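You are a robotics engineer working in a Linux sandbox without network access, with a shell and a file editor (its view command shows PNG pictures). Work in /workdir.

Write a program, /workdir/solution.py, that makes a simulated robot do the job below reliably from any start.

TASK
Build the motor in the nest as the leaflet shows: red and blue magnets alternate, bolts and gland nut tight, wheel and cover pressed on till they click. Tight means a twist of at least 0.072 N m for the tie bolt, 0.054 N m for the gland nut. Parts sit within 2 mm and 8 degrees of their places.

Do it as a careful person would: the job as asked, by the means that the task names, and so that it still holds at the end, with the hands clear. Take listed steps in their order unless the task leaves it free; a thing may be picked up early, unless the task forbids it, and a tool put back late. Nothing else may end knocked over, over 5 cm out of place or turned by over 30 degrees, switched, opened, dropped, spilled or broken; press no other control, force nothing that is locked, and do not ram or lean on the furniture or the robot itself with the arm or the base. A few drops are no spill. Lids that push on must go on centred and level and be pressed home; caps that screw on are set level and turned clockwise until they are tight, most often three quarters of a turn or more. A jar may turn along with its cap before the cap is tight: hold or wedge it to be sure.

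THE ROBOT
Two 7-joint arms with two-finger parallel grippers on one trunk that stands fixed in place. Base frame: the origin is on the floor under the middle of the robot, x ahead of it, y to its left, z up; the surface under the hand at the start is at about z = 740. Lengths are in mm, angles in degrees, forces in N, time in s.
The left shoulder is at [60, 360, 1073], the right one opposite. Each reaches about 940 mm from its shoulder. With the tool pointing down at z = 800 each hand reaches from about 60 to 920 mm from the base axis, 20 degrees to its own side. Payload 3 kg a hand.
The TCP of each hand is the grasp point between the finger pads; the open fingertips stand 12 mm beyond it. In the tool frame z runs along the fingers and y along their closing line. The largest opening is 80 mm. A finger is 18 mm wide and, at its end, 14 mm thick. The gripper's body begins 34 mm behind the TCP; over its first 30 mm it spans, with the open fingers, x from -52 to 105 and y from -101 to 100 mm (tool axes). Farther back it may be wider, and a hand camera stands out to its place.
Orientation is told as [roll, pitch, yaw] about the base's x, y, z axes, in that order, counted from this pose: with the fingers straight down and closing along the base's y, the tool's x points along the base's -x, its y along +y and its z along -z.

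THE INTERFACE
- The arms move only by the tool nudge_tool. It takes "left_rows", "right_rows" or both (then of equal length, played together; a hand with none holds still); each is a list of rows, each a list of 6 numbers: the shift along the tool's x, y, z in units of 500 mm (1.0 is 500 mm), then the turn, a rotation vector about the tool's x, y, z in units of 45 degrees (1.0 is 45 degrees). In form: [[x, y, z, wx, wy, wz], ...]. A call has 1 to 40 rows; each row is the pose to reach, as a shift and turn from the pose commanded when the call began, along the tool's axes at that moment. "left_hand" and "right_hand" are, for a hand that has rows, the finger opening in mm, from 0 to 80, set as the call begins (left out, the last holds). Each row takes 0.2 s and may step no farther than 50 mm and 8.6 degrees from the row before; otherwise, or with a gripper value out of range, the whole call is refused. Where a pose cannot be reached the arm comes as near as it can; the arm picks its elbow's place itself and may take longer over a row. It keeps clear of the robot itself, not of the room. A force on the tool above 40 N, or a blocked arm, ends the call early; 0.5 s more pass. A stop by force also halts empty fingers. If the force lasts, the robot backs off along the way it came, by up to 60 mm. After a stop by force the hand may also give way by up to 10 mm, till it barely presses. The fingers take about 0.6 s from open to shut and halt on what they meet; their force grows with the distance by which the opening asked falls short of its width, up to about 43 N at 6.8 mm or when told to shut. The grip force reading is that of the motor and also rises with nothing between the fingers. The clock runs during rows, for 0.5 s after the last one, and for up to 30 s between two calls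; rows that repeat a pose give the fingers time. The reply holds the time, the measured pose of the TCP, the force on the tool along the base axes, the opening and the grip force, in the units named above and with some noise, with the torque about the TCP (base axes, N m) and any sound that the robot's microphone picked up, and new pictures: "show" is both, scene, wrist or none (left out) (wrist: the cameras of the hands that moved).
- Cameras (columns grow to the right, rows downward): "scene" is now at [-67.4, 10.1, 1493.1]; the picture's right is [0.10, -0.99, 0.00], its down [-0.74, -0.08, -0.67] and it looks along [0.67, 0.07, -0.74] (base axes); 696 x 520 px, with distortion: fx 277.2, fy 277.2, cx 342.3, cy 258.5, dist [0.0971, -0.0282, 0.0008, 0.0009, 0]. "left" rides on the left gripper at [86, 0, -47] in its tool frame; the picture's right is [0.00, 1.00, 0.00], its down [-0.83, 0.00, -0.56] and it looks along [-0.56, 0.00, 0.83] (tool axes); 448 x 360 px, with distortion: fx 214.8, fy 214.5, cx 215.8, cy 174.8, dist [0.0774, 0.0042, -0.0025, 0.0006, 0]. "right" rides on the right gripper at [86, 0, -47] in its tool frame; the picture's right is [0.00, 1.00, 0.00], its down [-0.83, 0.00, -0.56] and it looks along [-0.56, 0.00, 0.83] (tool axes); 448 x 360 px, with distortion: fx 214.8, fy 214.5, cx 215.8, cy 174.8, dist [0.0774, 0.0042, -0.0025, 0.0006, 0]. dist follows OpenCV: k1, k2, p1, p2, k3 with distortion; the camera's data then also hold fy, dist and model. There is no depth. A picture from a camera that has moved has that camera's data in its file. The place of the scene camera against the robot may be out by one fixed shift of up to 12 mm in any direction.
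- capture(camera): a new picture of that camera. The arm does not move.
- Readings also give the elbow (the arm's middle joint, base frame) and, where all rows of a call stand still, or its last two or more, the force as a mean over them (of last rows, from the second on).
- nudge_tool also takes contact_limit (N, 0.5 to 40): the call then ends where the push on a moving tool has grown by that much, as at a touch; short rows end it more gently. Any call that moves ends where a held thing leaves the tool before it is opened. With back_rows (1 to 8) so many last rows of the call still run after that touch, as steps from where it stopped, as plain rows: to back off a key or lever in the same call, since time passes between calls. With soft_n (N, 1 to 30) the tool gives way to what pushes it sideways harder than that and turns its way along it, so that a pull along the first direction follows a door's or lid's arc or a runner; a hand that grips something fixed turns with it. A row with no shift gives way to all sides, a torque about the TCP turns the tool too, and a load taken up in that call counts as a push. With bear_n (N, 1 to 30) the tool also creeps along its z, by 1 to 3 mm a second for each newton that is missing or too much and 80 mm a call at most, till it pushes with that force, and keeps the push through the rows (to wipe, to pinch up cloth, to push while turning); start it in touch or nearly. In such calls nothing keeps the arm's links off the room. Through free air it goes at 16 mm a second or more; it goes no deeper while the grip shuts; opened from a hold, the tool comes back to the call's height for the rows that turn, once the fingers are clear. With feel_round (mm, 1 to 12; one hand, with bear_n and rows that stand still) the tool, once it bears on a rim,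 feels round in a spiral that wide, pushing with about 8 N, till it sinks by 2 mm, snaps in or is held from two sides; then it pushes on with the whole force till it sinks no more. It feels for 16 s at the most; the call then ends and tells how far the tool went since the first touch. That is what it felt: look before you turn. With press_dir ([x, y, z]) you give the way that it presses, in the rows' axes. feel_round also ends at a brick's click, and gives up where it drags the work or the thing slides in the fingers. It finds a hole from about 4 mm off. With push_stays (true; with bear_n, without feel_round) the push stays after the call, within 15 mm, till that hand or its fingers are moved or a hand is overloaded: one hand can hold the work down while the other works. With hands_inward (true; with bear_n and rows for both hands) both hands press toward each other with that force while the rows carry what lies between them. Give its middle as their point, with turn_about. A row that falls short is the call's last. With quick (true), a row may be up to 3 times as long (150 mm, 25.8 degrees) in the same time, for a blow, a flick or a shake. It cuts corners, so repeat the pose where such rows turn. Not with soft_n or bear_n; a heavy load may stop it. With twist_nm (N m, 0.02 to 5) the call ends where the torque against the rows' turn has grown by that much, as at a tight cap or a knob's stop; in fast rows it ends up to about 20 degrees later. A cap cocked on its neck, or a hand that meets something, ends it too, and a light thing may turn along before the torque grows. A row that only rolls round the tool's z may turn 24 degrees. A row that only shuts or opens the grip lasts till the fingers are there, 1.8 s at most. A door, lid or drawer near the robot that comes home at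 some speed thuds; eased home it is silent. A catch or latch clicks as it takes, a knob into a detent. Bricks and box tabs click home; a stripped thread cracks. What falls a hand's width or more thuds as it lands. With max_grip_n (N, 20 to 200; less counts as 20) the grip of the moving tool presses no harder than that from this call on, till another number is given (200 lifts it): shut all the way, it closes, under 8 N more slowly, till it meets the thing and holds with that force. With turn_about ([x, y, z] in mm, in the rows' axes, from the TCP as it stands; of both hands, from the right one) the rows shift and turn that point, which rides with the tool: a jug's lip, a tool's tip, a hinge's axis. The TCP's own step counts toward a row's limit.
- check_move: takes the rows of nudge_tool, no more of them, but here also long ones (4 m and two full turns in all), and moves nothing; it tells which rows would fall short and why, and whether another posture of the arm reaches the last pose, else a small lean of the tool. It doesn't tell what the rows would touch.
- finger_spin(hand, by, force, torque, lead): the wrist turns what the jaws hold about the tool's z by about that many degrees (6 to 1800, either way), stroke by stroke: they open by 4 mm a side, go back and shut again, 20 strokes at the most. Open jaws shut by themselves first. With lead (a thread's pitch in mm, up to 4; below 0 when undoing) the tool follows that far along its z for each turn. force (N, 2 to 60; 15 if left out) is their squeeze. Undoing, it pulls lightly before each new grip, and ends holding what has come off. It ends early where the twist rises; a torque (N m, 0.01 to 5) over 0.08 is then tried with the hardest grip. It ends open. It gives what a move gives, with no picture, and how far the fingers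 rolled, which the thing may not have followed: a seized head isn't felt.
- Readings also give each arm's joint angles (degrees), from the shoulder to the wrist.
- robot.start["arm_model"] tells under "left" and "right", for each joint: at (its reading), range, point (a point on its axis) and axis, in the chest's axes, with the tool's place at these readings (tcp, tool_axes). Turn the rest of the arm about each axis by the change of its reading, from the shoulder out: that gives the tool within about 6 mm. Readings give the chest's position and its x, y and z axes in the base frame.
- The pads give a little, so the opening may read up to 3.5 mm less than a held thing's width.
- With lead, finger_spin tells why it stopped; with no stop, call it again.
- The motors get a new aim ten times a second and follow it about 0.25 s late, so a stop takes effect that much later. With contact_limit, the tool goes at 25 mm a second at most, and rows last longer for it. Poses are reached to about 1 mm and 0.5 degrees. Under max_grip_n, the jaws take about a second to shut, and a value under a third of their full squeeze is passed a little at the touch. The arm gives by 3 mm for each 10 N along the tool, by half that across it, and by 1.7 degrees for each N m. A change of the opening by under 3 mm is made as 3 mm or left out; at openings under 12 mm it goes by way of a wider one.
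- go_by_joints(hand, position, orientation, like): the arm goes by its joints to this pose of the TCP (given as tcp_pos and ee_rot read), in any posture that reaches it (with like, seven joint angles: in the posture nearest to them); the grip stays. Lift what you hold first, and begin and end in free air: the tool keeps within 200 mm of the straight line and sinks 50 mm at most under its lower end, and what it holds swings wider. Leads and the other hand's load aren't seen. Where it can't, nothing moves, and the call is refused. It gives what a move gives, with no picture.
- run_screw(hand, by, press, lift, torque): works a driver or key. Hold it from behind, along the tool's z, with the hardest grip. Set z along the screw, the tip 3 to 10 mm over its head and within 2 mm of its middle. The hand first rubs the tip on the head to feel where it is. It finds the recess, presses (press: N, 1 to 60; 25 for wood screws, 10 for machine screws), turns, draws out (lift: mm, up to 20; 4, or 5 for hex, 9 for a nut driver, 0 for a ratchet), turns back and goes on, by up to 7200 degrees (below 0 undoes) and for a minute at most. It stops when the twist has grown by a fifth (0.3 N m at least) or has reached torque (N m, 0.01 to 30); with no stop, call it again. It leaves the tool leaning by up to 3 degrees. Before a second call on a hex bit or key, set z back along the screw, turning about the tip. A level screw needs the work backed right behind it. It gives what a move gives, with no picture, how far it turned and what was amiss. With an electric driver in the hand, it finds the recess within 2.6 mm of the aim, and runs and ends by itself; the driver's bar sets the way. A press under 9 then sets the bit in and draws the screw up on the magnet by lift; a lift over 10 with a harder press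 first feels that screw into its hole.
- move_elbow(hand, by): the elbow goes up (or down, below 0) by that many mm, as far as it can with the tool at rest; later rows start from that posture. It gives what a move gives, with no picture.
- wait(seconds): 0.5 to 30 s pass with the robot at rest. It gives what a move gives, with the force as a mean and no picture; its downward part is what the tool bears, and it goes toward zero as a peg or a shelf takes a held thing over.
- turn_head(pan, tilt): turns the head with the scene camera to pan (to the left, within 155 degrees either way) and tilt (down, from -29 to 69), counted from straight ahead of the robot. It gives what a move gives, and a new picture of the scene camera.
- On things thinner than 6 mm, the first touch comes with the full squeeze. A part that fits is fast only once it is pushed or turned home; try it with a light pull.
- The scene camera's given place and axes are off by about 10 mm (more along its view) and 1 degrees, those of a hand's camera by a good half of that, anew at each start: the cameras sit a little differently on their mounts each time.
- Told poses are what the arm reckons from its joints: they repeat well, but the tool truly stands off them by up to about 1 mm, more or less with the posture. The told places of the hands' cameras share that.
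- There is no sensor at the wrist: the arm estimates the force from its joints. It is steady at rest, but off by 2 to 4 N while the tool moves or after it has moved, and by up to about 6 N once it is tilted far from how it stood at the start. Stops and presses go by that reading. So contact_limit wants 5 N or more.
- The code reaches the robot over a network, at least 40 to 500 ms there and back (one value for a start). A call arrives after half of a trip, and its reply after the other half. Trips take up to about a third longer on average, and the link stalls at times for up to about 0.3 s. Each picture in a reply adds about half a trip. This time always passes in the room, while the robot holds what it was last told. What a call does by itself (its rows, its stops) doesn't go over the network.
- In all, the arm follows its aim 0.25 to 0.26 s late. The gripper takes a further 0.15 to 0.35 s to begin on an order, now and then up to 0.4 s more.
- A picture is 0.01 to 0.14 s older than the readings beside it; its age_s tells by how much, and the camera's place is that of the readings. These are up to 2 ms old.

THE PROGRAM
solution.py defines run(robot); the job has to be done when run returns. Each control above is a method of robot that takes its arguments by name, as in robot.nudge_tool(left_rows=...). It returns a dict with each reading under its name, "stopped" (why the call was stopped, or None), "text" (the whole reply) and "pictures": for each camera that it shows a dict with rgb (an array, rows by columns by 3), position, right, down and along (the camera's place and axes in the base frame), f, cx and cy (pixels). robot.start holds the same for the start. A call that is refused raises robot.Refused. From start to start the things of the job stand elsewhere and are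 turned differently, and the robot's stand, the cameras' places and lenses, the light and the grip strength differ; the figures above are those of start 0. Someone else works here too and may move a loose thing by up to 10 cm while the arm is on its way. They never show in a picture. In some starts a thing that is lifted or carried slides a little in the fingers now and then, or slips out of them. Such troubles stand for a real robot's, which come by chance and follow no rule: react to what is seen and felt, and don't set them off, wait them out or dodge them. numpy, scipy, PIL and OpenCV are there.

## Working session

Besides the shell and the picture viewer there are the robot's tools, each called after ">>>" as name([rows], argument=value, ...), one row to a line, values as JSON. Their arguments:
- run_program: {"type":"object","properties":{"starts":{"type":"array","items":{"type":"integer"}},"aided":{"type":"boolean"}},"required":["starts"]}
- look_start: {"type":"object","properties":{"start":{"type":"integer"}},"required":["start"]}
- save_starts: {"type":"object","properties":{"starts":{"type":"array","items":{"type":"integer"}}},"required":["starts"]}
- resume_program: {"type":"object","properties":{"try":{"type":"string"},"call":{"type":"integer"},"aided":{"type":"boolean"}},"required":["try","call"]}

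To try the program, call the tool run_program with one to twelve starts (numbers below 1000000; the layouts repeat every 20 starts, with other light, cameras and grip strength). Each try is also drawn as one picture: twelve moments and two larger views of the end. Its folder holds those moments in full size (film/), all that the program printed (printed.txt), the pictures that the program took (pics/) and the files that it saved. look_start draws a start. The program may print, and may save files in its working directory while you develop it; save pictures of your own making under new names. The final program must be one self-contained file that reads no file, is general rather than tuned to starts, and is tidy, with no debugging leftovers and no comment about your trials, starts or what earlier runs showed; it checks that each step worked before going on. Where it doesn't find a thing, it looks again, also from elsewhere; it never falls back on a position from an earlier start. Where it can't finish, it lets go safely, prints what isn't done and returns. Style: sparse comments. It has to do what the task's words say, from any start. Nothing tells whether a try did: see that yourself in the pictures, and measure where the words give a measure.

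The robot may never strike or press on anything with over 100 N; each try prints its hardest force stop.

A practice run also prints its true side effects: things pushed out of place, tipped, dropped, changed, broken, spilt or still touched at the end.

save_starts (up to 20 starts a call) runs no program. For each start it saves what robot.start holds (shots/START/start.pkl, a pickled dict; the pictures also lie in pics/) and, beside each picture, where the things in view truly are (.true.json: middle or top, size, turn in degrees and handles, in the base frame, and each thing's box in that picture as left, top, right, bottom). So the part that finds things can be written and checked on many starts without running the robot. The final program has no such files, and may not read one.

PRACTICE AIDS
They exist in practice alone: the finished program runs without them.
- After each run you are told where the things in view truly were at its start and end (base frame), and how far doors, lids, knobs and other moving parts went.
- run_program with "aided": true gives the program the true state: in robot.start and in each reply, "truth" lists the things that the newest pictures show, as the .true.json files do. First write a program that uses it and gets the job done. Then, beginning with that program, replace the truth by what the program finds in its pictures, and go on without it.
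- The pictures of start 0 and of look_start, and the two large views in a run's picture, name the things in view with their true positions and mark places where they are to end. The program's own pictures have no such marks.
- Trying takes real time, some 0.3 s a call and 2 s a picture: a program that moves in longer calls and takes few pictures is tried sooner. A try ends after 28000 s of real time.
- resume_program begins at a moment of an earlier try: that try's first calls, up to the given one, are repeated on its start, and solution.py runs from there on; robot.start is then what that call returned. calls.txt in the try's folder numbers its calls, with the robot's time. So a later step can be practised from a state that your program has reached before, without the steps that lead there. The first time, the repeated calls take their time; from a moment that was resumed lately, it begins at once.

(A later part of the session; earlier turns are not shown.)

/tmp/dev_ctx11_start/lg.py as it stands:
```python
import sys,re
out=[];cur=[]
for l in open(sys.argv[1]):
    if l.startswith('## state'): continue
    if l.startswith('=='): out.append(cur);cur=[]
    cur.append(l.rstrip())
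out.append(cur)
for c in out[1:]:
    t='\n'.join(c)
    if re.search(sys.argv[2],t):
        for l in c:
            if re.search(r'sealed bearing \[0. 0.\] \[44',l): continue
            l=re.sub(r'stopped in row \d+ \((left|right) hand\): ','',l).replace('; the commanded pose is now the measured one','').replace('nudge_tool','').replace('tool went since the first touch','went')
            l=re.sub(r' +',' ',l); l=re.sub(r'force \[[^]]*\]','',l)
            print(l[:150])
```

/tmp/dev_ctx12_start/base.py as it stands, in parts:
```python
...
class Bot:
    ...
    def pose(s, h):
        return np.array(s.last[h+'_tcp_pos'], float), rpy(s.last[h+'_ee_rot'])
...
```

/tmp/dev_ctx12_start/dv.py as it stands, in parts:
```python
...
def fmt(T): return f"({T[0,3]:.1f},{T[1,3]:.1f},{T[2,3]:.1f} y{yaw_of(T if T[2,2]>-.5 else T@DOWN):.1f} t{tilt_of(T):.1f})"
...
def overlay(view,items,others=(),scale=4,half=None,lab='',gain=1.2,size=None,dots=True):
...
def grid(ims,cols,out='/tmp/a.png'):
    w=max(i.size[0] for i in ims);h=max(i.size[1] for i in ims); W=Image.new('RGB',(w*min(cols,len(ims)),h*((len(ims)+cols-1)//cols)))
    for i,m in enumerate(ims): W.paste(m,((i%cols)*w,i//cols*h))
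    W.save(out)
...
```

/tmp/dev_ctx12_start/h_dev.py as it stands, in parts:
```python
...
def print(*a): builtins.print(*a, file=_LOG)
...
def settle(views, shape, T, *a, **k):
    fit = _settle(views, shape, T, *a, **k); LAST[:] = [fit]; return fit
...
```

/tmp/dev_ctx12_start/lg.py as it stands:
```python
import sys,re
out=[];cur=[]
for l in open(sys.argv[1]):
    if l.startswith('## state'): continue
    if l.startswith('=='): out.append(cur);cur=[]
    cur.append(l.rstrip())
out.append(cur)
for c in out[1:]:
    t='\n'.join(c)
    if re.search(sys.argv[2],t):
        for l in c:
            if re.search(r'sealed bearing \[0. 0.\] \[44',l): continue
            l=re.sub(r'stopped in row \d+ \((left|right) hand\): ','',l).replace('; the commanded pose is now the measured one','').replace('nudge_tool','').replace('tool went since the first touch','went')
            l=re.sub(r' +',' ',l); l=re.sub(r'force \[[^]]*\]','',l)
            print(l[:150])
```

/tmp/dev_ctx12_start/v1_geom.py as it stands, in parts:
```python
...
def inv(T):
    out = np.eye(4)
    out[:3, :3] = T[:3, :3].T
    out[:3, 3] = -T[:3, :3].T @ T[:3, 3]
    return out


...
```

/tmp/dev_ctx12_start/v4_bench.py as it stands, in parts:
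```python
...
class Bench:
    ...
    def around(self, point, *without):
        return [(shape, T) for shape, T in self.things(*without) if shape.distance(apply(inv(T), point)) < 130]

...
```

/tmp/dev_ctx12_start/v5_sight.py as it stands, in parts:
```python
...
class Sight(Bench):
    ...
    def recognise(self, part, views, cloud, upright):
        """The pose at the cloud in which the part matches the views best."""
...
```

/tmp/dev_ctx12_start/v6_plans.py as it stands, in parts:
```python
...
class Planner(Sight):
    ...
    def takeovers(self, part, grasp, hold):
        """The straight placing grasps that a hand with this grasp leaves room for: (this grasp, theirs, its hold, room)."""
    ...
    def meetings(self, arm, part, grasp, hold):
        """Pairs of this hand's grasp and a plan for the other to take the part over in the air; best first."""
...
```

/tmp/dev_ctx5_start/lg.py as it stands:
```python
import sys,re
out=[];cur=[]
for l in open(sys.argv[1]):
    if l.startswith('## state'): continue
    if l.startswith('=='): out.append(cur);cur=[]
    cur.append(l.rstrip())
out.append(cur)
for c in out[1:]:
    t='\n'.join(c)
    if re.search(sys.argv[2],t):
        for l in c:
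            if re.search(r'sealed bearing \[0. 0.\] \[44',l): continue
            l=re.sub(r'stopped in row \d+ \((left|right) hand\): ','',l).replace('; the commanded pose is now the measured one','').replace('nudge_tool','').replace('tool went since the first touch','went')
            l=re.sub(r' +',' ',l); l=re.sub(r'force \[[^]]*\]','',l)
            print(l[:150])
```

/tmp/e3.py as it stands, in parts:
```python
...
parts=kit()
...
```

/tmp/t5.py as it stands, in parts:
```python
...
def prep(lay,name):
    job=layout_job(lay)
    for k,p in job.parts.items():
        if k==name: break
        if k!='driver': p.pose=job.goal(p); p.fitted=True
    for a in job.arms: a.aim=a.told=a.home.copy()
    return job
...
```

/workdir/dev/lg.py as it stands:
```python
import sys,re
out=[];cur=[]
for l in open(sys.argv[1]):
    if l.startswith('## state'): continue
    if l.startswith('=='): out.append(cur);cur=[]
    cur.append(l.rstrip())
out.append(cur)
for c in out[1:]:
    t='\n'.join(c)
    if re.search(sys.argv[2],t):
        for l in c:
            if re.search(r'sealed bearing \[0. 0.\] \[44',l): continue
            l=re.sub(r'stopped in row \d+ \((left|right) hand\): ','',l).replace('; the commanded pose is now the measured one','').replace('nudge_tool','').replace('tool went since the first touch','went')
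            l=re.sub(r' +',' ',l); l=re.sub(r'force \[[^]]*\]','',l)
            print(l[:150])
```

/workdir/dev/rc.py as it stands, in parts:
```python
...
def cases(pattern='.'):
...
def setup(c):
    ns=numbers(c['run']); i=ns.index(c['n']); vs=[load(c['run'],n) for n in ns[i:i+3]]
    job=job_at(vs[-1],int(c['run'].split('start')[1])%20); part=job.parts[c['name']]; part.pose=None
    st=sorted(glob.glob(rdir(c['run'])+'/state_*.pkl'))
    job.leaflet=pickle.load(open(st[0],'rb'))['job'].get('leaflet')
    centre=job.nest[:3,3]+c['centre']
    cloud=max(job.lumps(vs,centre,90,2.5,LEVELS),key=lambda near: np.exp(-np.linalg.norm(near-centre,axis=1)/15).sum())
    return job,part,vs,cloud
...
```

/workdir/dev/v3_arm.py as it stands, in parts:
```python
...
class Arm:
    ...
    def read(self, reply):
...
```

```bash
cd /workdir/dev; cat > /tmp/a2.py <<'E'
__name__='x'; exec(open('/tmp/t5.py').read())
for lay in (16,2):
  for name in ('bolt 2','rotor'):
    job=prep(lay,name); p=job.parts[name]
    for y,yaw in ((220,20),(-200,100),(50,250)):
        p.pose=job.nest@pose(-150,y,4.4 if name!='rotor' else 16.4,yaw,pitch=90)
        picks=job.picks(p,True)
        plan=next((q for q in picks[:300] if any(job.takeovers(p,q.grasp,q.hold))),picks[0])
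        print(lay,name,plan.arm.side,fmt(plan.grasp),round(plan.cost),[(round(abs(m[:3,1]@t[:3,1]),2),round(r)) for m,t,h,r in job.takeovers(p,plan.grasp,plan.hold)])
        keep=p.pose; p.pose=None; t=time.time(); M=job.meetings(plan.arm,p,plan.grasp,plan.hold); p.pose=keep
        best={}
        for g,q in M: best.setdefault(round(abs(g[:3,1]@q.grasp[:3,1]),2),round(q.cost,1))
        print('     ',best,f'{time.time()-t:.1f}s')
E
OMP_NUM_THREADS=1 python3 /tmp/a2.py
```

```text
16 bolt 2 left (8.2,0.0,12.0 y180.0 t90.0) 24 [(np.float64(1.0), 25), (np.float64(0.97), 22), (np.float64(0.87), 15), (np.float64(0.71), 9), (np.float64(0.71), 9), (np.float64(0.87), 15), (np.float64(0.97), 22), (np.float64(1.0), 24), (np.float64(0.97), 22), (np.float64(0.87), 15), (np.float64(0.71), 9), (np.float64(0.71), 9), (np.float64(0.87), 15), (np.float64(0.97), 22)]
      {np.float64(0.87): np.float64(31.4), np.float64(0.97): np.float64(31.9), np.float64(1.0): np.float64(32.3), np.float64(0.71): np.float64(33.6)} 1.8s
16 bolt 2 right (8.2,0.0,12.0 y180.0 t90.0) 25 [(np.float64(1.0), 25), (np.float64(0.97), 22), (np.float64(0.87), 15), (np.float64(0.71), 9), (np.float64(0.71), 9), (np.float64(0.87), 15), (np.float64(0.97), 22), (np.float64(1.0), 24), (np.float64(0.97), 22), (np.float64(0.87), 15), (np.float64(0.71), 9), (np.float64(0.71), 9), (np.float64(0.87), 15), (np.float64(0.97), 22)]
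      {np.float64(0.87): np.float64(30.2), np.float64(0.97): np.float64(30.6), np.float64(1.0): np.float64(31.1), np.float64(0.71): np.float64(32.4)} 1.8s
16 bolt 2 left (8.2,0.0,12.0 y180.0 t90.0) 28 [(np.float64(1.0), 25), (np.float64(0.97), 22), (np.float64(0.87), 15), (np.float64(0.71), 9), (np.float64(0.71), 9), (np.float64(0.87), 15), (np.float64(0.97), 22), (np.float64(1.0), 24), (np.float64(0.97), 22), (np.float64(0.87), 15), (np.float64(0.71), 9), (np.float64(0.71), 9), (np.float64(0.87), 15), (np.float64(0.97), 22)]
      {np.float64(0.87): np.float64(31.4), np.float64(0.97): np.float64(31.9), np.float64(1.0): np.float64(32.3), np.float64(0.71): np.float64(33.6)} 1.8s
16 rotor left (0.0,-0.0,28.0 y-0.0 t90.0) 8 [(np.float64(1.0), 24), (np.float64(0.97), 18), (np.float64(0.87), 11), (np.float64(0.71), 8), (np.float64(0.5), 7), (np.float64(0.0), 8), (np.float64(0.5), 7), (np.float64(0.71), 8), (np.float64(0.87), 11), (np.float64(0.97), 18), (np.float64(1.0), 24), (np.float64(0.97), 18), (np.float64(0.87), 11), (np.float64(0.71), 8), (np.float64(0.5), 7), (np.float64(0.0), 8), (np.float64(0.5), 7), (np.float64(0.71), 8), (np.float64(0.87), 11), (np.float64(0.97), 18)]
      {np.float64(0.97): np.float64(16.7), np.float64(0.87): np.float64(17.2), np.float64(1.0): np.float64(17.4), np.float64(0.71): np.float64(18.2), np.float64(0.5): np.float64(18.6), np.float64(0.0): np.float64(19.8)} 1.9s
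16 rotor right (0.0,0.0,22.5 y-0.0 t90.0) 16 [(np.float64(1.0), 25), (np.float64(0.97), 18), (np.float64(0.87), 13), (np.float64(0.71), 9), (np.float64(0.5), 7), (np.float64(0.26), 7), (np.float64(0.0), 8), (np.float64(0.26), 7), (np.float64(0.5), 7), (np.float64(0.71), 9), (np.float64(0.87), 13), (np.float64(0.97), 18), (np.float64(1.0), 25), (np.float64(0.97), 18), (np.float64(0.87), 13), (np.float64(0.71), 9), (np.float64(0.5), 7), (np.float64(0.26), 7), (np.float64(0.0), 8), (np.float64(0.26), 7), (np.float64(0.5), 7), (np.float64(0.71), 9), (np.float64(0.87), 13), (np.float64(0.97), 18)]
      {np.float64(0.87): np.float64(18.9), np.float64(0.97): np.float64(19.3), np.float64(1.0): np.float64(19.9), np.float64(0.71): np.float64(20.3), np.float64(0.5): np.float64(20.9), np.float64(0.26): np.float64(21.4), np.float64(0.0): np.float64(21.6)} 2.4s
16 rotor left (0.0,0.0,28.0 y0.0 t90.0) 12 [(np.float64(1.0), 24), (np.float64(0.97), 18), (np.float64(0.87), 11), (np.float64(0.71), 8), (np.float64(0.5), 7), (np.float64(0.0), 8), (np.float64(0.5), 7), (np.float64(0.71), 8), (np.float64(0.87), 11), (np.float64(0.97), 18), (np.float64(1.0), 24), (np.float64(0.97), 18), (np.float64(0.87), 11), (np.float64(0.71), 8), (np.float64(0.5), 7), (np.float64(0.0), 8), (np.float64(0.5), 7), (np.float64(0.71), 8), (np.float64(0.87), 11), (np.float64(0.97), 18)]
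      {np.float64(0.97): np.float64(16.7), np.float64(0.87): np.float64(17.2), np.float64(1.0): np.float64(17.4), np.float64(0.71): np.float64(18.2), np.float64(0.5): np.float64(18.6), np.float64(0.0): np.float64(19.8)} 2.0s
2 bolt 2 left (8.2,-0.0,12.0 y180.0 t90.0) 25 [(np.float64(1.0), 25), (np.float64(0.97), 22), (np.float64(0.87), 15), (np.float64(0.71), 9), (np.float64(0.71), 9), (np.float64(0.87), 15), (np.float64(0.97), 22), (np.float64(1.0), 24), (np.float64(0.97), 22), (np.float64(0.87), 15), (np.float64(0.71), 9), (np.float64(0.71), 9), (np.float64(0.87), 15), (np.float64(0.97), 22)]
      {np.float64(0.87): np.float64(31.8), np.float64(0.97): np.float64(32.2), np.float64(1.0): np.float64(32.7), np.float64(0.71): np.float64(34.0)} 1.3s
2 bolt 2 right (8.2,0.0,34.8 y-90.0 t90.0) 20 []
      {} 0.1s
2 bolt 2 left (8.2,0.0,12.0 y180.0 t90.0) 29 [(np.float64(1.0), 25), (np.float64(0.97), 22), (np.float64(0.87), 15), (np.float64(0.71), 9), (np.float64(0.71), 9), (np.float64(0.87), 15), (np.float64(0.97), 22), (np.float64(1.0), 24), (np.float64(0.97), 22), (np.float64(0.87), 15), (np.float64(0.71), 9), (np.float64(0.71), 9), (np.float64(0.87), 15), (np.float64(0.97), 22)]
      {np.float64(0.87): np.float64(31.8), np.float64(0.97): np.float64(32.2), np.float64(1.0): np.float64(32.7), np.float64(0.71): np.float64(34.0)} 1.2s
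2 rotor left (0.0,0.0,28.0 y-0.0 t90.0) 9 [(np.float64(1.0), 24), (np.float64(0.97), 18), (np.float64(0.87), 11), (np.float64(0.71), 8), (np.float64(0.5), 7), (np.float64(0.0), 8), (np.float64(0.5), 7), (np.float64(0.71), 8), (np.float64(0.87), 11), (np.float64(0.97), 18), (np.float64(1.0), 24), (np.float64(0.97), 18), (np.float64(0.87), 11), (np.float64(0.71), 8), (np.float64(0.5), 7), (np.float64(0.0), 8), (np.float64(0.5), 7), (np.float64(0.71), 8), (np.float64(0.87), 11), (np.float64(0.97), 18)]
      {np.float64(0.97): np.float64(17.9), np.float64(1.0): np.float64(18.0), np.float64(0.87): np.float64(18.5), np.float64(0.71): np.float64(19.5), np.float64(0.5): np.float64(19.9), np.float64(0.0): np.float64(20.6)} 1.6s
2 rotor right (0.0,0.0,94.0 y-0.0 t90.0) 3 []
      {} 0.2s
2 rotor left (0.0,0.0,56.0 y0.0 t90.0) 10 [(np.float64(1.0), 19), (np.float64(0.97), 14), (np.float64(0.87), 7), (np.float64(0.87), 7), (np.float64(0.97), 14), (np.float64(1.0), 20), (np.float64(0.97), 14), (np.float64(0.87), 7), (np.float64(0.87), 7), (np.float64(0.97), 14)]
      {np.float64(0.97): np.float64(18.6), np.float64(1.0): np.float64(18.6), np.float64(0.87): np.float64(21.1)} 0.9s
```

```bash
cd /workdir/runs; for d in 036*; do echo "## $d"; grep -E "^(DROPPED|the .* slipped|FAILED|TIME|== |## state.*FAILED|   FOUND)" $d/log.txt | awk '/^== /{if(n)print name, "->", n, "drops", found, (f?"FAILED":"ok"); name=$0; n=0; f=0; found=""} /DROPPED|slipped/{n++} /FAILED|TIME/{f=1} /FOUND/{if(found==""){match($0,/TRUE.*/); found=substr($0,RSTART,60)}} END{if(n)print name,"->",n,found,(f?"FAILED":"ok")}' | sed 's/== //; s/ t=[0-9]*//'; done
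```

```text
## 036_start322
## 036_start323
fit flange -> 3 drops TRUE[124, 57, 7] z0..13 y-174 t0 FAILED
## 036_start326
fit flange -> 1 drops TRUE[113, 281, 19] z-3..41 y-36 t25 ok
fit rotor -> 1 drops TRUE[205, 112, 16] z-3..36 y-37 t90 FAILED
## 036_start327
fit front bearing -> 1 drops TRUE[81, 211, 21] z17..25 y-90 t0 ok
fit rotor -> 1 drops  FAILED
## 036_start328
fit magnet 4 -> 1 drops TRUE[-50, -224, 19] z4..33 y-90 t0 ok
fit shield -> 1 drops TRUE[-24, 139, 12] z0..23 y-119 t0 ok
fit bolt 2 -> 1 drops TRUE[106, -127, 39] z4..74 y-101 t0 ok
click_on cover -> 1 drops TRUE[-169, 67, 16] z0..32 y-36 t0 ok
## 036_start329
fit flange -> 1 drops TRUE[-188, 296, 7] z0..13 y0 t0 ok
fit magnet 3 -> 1 drops TRUE[-41, -163, 31] z16..45 y-78 t0 ok
fit magnet 4 -> 1 drops TRUE[-6, -113, 6] z0..12 y-50 t90 ok
fit balance ring -> 1 drops TRUE[28, 247, 4] z0..8 y-72 t180 FAILED
fit stator -> 1 drops TRUE[-97, 142, 26] z0..52 y177 t0 ok
fit washer -> 1 drops TRUE[43, 314, 1] z0..2 y-54 t180 FAILED
fit bolt 3 -> 1 drops TRUE[13, -155, 3] z-4..11 y-64 t88 ok
click_on cover -> 1 drops TRUE[203, -33, 21] z-14..56 y144 t144 FAILED
## 036_start331
fit rotor -> 1 drops TRUE[169, 150, 17] z-3..36 y-137 t90 ok
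fit magnet 1 -> 1 drops TRUE[-45, -107, 31] z16..45 y-90 t0 ok
fit magnet 2 -> 1 drops TRUE[-27, -91, 15] z0..29 y-90 t0 ok
fit balance ring -> 1 drops TRUE[36, 164, 4] z0..8 y-105 t0 ok
fit stator -> 1 drops TRUE[-139, -47, 26] z0..52 y-107 t0 ok
fit washer -> 1 drops TRUE[16, 253, 1] z0..2 y154 t180 ok
fit bolt 1 -> 1 drops TRUE[92, -21, 3] z-4..11 y20 t88 ok
fit bolt 3 -> 1 drops TRUE[106, -163, 39] z4..74 y-100 t0 ok
tighten bolt 1 -> 1 drops    FOUND driver (99.7,-307.7,5.2 y-3.0 t1.0)  ok
click_on wheel -> 1 drops TRUE[140, -26, 5] z0..10 y86 t0 ok
## 036_start334
fit rotor -> 2 drops TRUE[-89, 200, 17] z-1..34 y58 t90 ok
fit magnet 1 -> 1 drops TRUE[-50, -116, 19] z4..33 y-91 t0 ok
fit balance ring -> 1 drops TRUE[70, 298, 12] z8..16 y-91 t0 ok
fit washer -> 1 drops TRUE[84, 363, 9] z8..10 y-56 t0 FAILED
fit shield -> 1 drops TRUE[-136, -1, 12] z0..23 y120 t0 ok
fit bolt 1 -> 1 drops TRUE[68, -9, 6] z-4..17 y36 t83 FAILED
fit bolt 3 -> 2 drops TRUE[59, -210, 3] z-4..11 y42 t88 ok
fit bolt 4 -> 1 drops TRUE[65, -125, 3] z-4..11 y-156 t88 ok
fit hall board -> 1 drops TRUE[-21, -171, 13] z-1..28 y-95 t29 ok
## 036_start336
fit flange -> 1 drops TRUE[-117, 87, 7] z0..13 y-35 t0 ok
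fit magnet 1 -> 1 drops TRUE[-91, -106, 2] z0..4 y39 t90 ok
fit balance ring -> 1 drops TRUE[43, 175, 4] z0..8 y-90 t0 ok
fit stator -> 2 drops TRUE[-129, -75, 26] z0..52 y133 t0 ok
fit shield -> 1 drops TRUE[-35, 194, 12] z0..23 y-65 t0 ok
fit bolt 1 -> 1 drops TRUE[74, -5, 3] z-4..10 y176 t88 FAILED
fit hall board -> 1 drops TRUE[-20, -176, 13] z0..26 y-91 t28 FAILED
click_on wheel -> 1 drops TRUE[-47, -234, 21] z16..26 y136 t0 ok
## 036_start337
fit flange -> 1 drops TRUE[-21, 324, 7] z0..13 y33 t0 ok
fit rotor -> 1 drops  FAILED
## 036_start338
fit flange -> 1 drops TRUE[-3, 483, 7] z0..13 y-61 t0 ok
fit front bearing -> 1 drops TRUE[54, 141, 48] z44..52 y-89 t0 ok
fit magnet 3 -> 1 drops TRUE[-50, -188, 19] z4..33 y-90 t0 ok
fit balance ring -> 1 drops TRUE[47, 198, 9] z-1..18 y-101 t18 ok
fit rear bearing -> 1 drops TRUE[31, 170, 13] z-4..30 y-101 t90 ok
fit washer -> 1 drops TRUE[70, 349, 9] z8..10 y-76 t0 ok
fit bolt 1 -> 1 drops TRUE[104, -92, 39] z4..74 y-92 t0 ok
fit bolt 2 -> 1 drops TRUE[105, -127, 39] z4..74 y-104 t0 ok
fit bolt 3 -> 1 drops TRUE[106, -163, 39] z4..74 y-60 t0 ok
tighten bolt 1 -> 1 drops    FOUND driver (99.5,-307.8,5.2 y-0.1 t1.0)  ok
## 036_start339
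fit front bearing -> 2 drops TRUE[29, 76, 4] z0..8 y-97 t0 FAILED
```

```bash
cd /workdir/runs; for s in 326 327 337; do echo "#### $s"; python3 ../dev/lg.py 036_start$s/log.txt "fit rotor" | cut -c1-190 | head -16; done; echo "#### 339";  python3 ../dev/lg.py 036_start339/log.txt "front bearing" | cut -c1-190 | head -40
```

```text
#### 326
== fit rotor t=422
 confirm v119 True 0.74 [ 0.07 -0.16 -0.34 -0.28 0.03 0.51] (244.1,316.4,-0.1 y45.8 t0.2) TRUE[244, 316, 57] z0..115 y-44 t0
 confirm v120 True 0.69 [ 0.7 0.54 -0.34 0.03 0.21 -0.15] (244.6,317.0,-0.4 y45.7 t0.4) TRUE[244, 316, 57] z0..115 y-44 t0
 confirm v120 True 0.67 [-0. 0.36 0.45 -0.06 0.04 -0.23] (244.1,316.7,0.4 y45.6 t0.3) TRUE[244, 316, 57] z0..115 y-44 t0
 gripped left (0.1,-0.1,94.3 y-45.0 t180.0) lean 0 cost 3 gap 9.1 j [-1. 54. 1. 71. -1. 56. 0.]
DROPPED rotor row 5 of 21 at (172.8,224.4,25.9 y32.2 t0.1)
 recognise v131 2358 0.39 (239.4,158.6,15.8 y-126.3 t89.4) TRUE[205, 112, 16] z-3..36 y-37 t90
 FOUND rotor (239.4,158.6,15.8 y-126.3 t89.4) TRUE[205, 112, 16] z-3..36 y-37 t90
 STROKE rotor (239.4,158.6,15.8 y-126.3 t89.4) None 0
no hand can get at the rotor
 STROKE rotor (239.4,158.6,15.8 y-126.3 t89.4) None 0
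no hand can get at the rotor
 STROKE rotor (239.4,158.6,15.8 y-126.3 t89.4) None 0
no hand can get at the rotor
 STROKE rotor (239.4,158.6,15.8 y-126.3 t89.4) None 0
no hand can get at the rotor
#### 327
== fit rotor t=350
 confirm v101 True 0.8 [-0.01 0.44 -0.17 0.4 0.08 -2.35] (112.0,14.0,-0.0 y71.8 t0.4) TRUE[112, 14, 57] z0..115 y161 t0
 confirm v102 True 0.68 [ 0.74 -0.63 -0.29 -0.21 0.11 -0.15] (112.6,14.1,-0.3 y71.7 t0.2) TRUE[112, 14, 57] z0..115 y161 t0
 confirm v102 True 0.68 [ 0.18 0.46 0.52 0.14 0.01 -0.37] (112.2,14.6,0.5 y71.4 t0.5) TRUE[112, 14, 57] z0..115 y161 t0
 gripped left (-0.1,-0.4,93.8 y-105.0 t179.8) lean 1 cost 3 gap 9.1 j [30. 46. -1. 86. 0. 49. -5.]
DROPPED rotor row 7 of 13 at (8.8,1.6,71.2 y88.5 t0.1)
 [108 ] heard: thud, thud
 confirm v111 False 0.22 [ 0.57 -0.33 0.42 -0.65 -0.46 0.03] (-1.0,-1.0,12.4 y0.0 t0.8)
 recognise v129 19 0.01 (-50.8,1.8,120.6 y-130.0 t179.8)
 recognise v135 8 0.0 (-118.9,23.5,56.6 y-14.1 t89.9)
 recognise v157 58 0.01 (-106.3,14.6,56.6 y-23.3 t90.2)
the rotor was not found
 confirm v167 False 0.19 [-0.06 0.31 0.09 0.65 0.2 -0.12] (-3.3,-0.0,12.1 y-0.1 t0.7)
 recognise v187 2 0.01 (14.8,-7.2,58.9 y-179.9 t90.3)
 recognise v210 52 0.01 (1.7,-9.9,56.5 y170.8 t89.9)
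the rotor was not found
#### 337
== fit rotor t=337
 confirm v106 True 0.64 [-0.16 -0.34 -0.17 -0.13 0.01 0.59] (145.2,103.3,0.1 y67.9 t0.2) TRUE[145, 105, 57] z0..115 y-22 t0
 confirm v107 True 0.5 [ 0.5 -0.63 -0.33 -0.15 0.01 -0.18] (145.7,103.5,-0.2 y67.7 t0.3) TRUE[145, 105, 57] z0..115 y-22 t0
 confirm v107 True 0.53 [ 0.09 0.28 0.18 -0.22 0.19 -0.07] (145.1,103.4,0.3 y67.8 t0.5) TRUE[145, 105, 57] z0..115 y-22 t0
 gripped left (0.0,0.4,94.0 y-90.0 t179.9) lean 1 cost 3 gap 9.2 j [ 27. 49. -24. 85. 24. 51. -26.]
DROPPED rotor row 7 of 16 at (75.8,54.2,70.6 y78.2 t0.6)
 recognise v119 3104 0.31 (197.8,-47.9,18.3 y89.4 t90.8) TRUE[204, 16, 17] z-5..38 y175 t90
 recognise v123 491 0.05 (161.6,101.3,31.3 y-100.4 t90.2)
 recognise v131 3040 0.36 (209.9,72.9,16.0 y-95.2 t89.6) TRUE[204, 16, 17] z-5..38 y175 t90
 recognise v139 498 0.04 (154.6,103.1,31.0 y-108.4 t89.8)
 recognise v159 3102 0.33 (196.7,-48.0,17.1 y83.4 t90.6) TRUE[204, 16, 17] z-5..38 y175 t90
 recognise v164 494 0.05 (143.3,51.4,114.6 y-120.0 t179.5)
 recognise v168 20 0.02 (-105.1,-1.1,57.8 y0.4 t91.3)
 recognise v172 6 0.01 (-28.9,-36.7,48.6 y126.3 t90.2)
 recognise v180 3 0.04 (-55.1,-11.8,32.8 y90.6 t97.0)
 recognise v203 3078 0.33 (196.9,-47.8,16.9 y83.4 t90.3) TRUE[204, 16, 17] z-5..38 y175 t90
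#### 339
== fit front bearing t=268
 confirm v72 True 0.82 [ 0.04 -0.31 -0.12 -0.02 0.07 -0.01] (80.0,210.7,16.9 y-0.0 t0.1) TRUE[80, 211, 21] z17..25 y-90 t0
 confirm v73 True 0.79 [ 0.26 0.07 -0.15 -0.1 -0.12 -0. ] (80.3,210.7,16.7 y-0.0 t0.1) TRUE[80, 211, 21] z17..25 y-90 t0
 confirm v73 True 0.76 [ 0.16 0.14 -0.08 -0.14 -0.23 0.01] (80.2,210.8,16.8 y-0.0 t0.2) TRUE[80, 211, 21] z17..25 y-90 t0
 gripped left (0.0,-0.0,14.7 y-15.0 t179.8) lean 0 cost 2 gap 24.8 j [ 14. 44. -1. 100. 2. 36. -3.]
DROPPED front bearing row 8 of 16 at (30.4,79.6,71.4 y-9.3 t0.3)
 recognise v84 541 0.8 (29.5,76.0,-0.3 y-0.1 t0.1) TRUE[29, 76, 4] z0..8 y-97 t0
 FOUND front bearing (29.5,76.0,-0.3 y-0.1 t0.1) TRUE[29, 76, 4] z0..8 y-97 t0
 STROKE front bearing (29.5,76.0,-0.3 y-0.1 t0.1) (0, array([-0.95, 0.31, 0. ])) 2
 confirm v89 True 0.8 [ 0.36 0.07 -0.07 0.28 -0.48 0.17] (100.3,-306.4,5.0 y0.2 t0.6)
 confirm v90 True 0.78 [ 0.17 -0.4 -0.14 -0. -0.19 0.46] (100.8,-306.7,4.9 y0.6 t0.7) TRUE[99, -307, 159] z92..226 y-90 t0
 confirm v90 True 0.75 [-0. -0.32 0.04 -0.02 -0.02 0.5 ] (100.3,-306.7,5.0 y0.7 t0.6) TRUE[99, -307, 159] z92..226 y-90 t0
 gripped right (-0.1,-0.0,199.5 y-0.0 t179.8) lean 1 cost 2 gap 41.9 j [ 14. 27. -11. 101. 7. 52. -0.]
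 [95 ] heard: thud
DROPPED driver row 8 of 31 at (95.7,-218.2,93.5 y0.6 t0.6)
 STROKE front bearing (29.5,76.0,-0.3 y-0.1 t0.1) (0, array([-0.95, 0.31, 0. ])) 2
 recognise v101 9011 0.24 (92.7,-196.9,291.0 y-13.6 t179.0) TRUE[89, -205, 151] z81..222 y-92 t9
 recognise v128 2084 0.33 (116.8,-268.2,20.2 y122.9 t89.7)
 recognise v136 6527 0.56 (98.0,-237.8,27.3 y-146.6 t90.2)
 FOUND driver (98.0,-237.8,27.3 y-146.6 t90.2)
 confirm v140 True 0.45 [ 0.28 -0.71 0.07 0.25 0.23 -0.09] (101.1,-244.6,26.7 y-149.5 t89.9)
 confirm v141 True 0.53 [-0.46 0.92 0.02 -0.03 -0.01 -0.41] (101.0,-243.1,26.8 y-152.7 t89.9)
 confirm v142 True 0.47 [ 0.06 -0.4 0.01 0.23 0.18 0.09] (99.2,-240.4,26.2 y-152.6 t89.6)
 confirm v142 True 0.42 [ 0.06 0.06 -0.03 0.11 -0.01 0.13] (101.2,-242.9,26.6 y-152.6 t89.8)
 gripped right (0.0,11.2,135.7 y-90.0 t95.1) lean 7 cost 46 gap 42.9 j [ 11. 39. 10. 112. -24. 25. -83.]
 HANDED False
there is no room to set the driver down
 in hand v146 0.27 0.44 [-0.01 0.02 0.95 0.13 0.23 -0.18] load (73.8,6.7,203.0 y-147.1 t84.7)
 confirm v146 True 0.56 [-0.47 -0.3 0. 0. -0. 0. ] (27.1,74.7,-0.3 y-0.1 t0.1) TRUE[29, 76, 4] z0..8 y-97 t0
 STROKE front bearing (27.1,74.7,-0.3 y-0.1 t0.1) None 0
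 HANDED False
there is no room to set the driver down
 in hand v147 0.27 0.43 [-0.01 -0.03 0.9 0.18 0.27 -0.26] load (70.8,6.5,203.0 y-147.1 t84.8)
 confirm v147 False 0.25 [ 0.2 0.07 0. 0. -0. 0. ] (32.3,81.7,-0.3 y-0.1 t0.1) TRUE[29, 76, 4] z0..8 y-97 t0
 HANDED False
there is no room to set the driver down
```

```bash
cd /workdir/dev; cat > /tmp/a1.py <<'E'
__name__='x'; exec(open('/workdir/dev/rc.py').read())
C={(c['run'][-3:],c['n']):c for c in cases('rotor')}
ims=[]
for key in (('337',131),('326',131)):
    c=C[key]; job,part,vs,cloud=setup(c); f=job.recognise(part,vs,cloud,False); print(f.score,f.count,len(cloud),fmt(inv(job.nest)@f.pose),fmt(inv(job.nest)@job.leaflet))
    g=settle(vs,part.shape,f.pose,(2,2,2,3,3,3),job.around(cloud.mean(0),part)); print(g.score,g.count)
    ims+=[overlay(v,[(part.shape,f.pose)],size=380,gain=1.2) for i,v in enumerate(vs)]
grid(ims,3)
E
python3 /tmp/a1.py; tail -25 ../runs/036_start327/printed.txt | cut -c1-300; ls ../runs/036_start327 | grep -v -E "^view|^state" | head; ls ../runs/036_start327/film
```

```text
0.35592589642916894 876 3017 (209.8,72.9,16.0 y-95.2 t89.6) (240.0,88.0,0.0 y-6.0 t0.0)
0.3748290624967173 879
0.39167654746149755 1040 2358 (239.4,158.6,15.8 y-126.4 t89.4) (204.0,56.0,0.0 y-20.0 t0.0)
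0.4746927824649891 1039
drops: front bearing, rotor, magnet 2, magnet 3, balance ring, bolt 2, driver, cover
FAILED rotor t=803
end ['rotor'] t=808
calls.txt
film
film.png
log.txt
pics
printed.txt
solution.py
00_0s.png
01_22s.png
02_62s.png
03_94s.png
04_142s.png
05_183s.png
06_261s.png
07_330s.png
08_466s.png
09_577s.png
10_755s.png
11_808s.png
```

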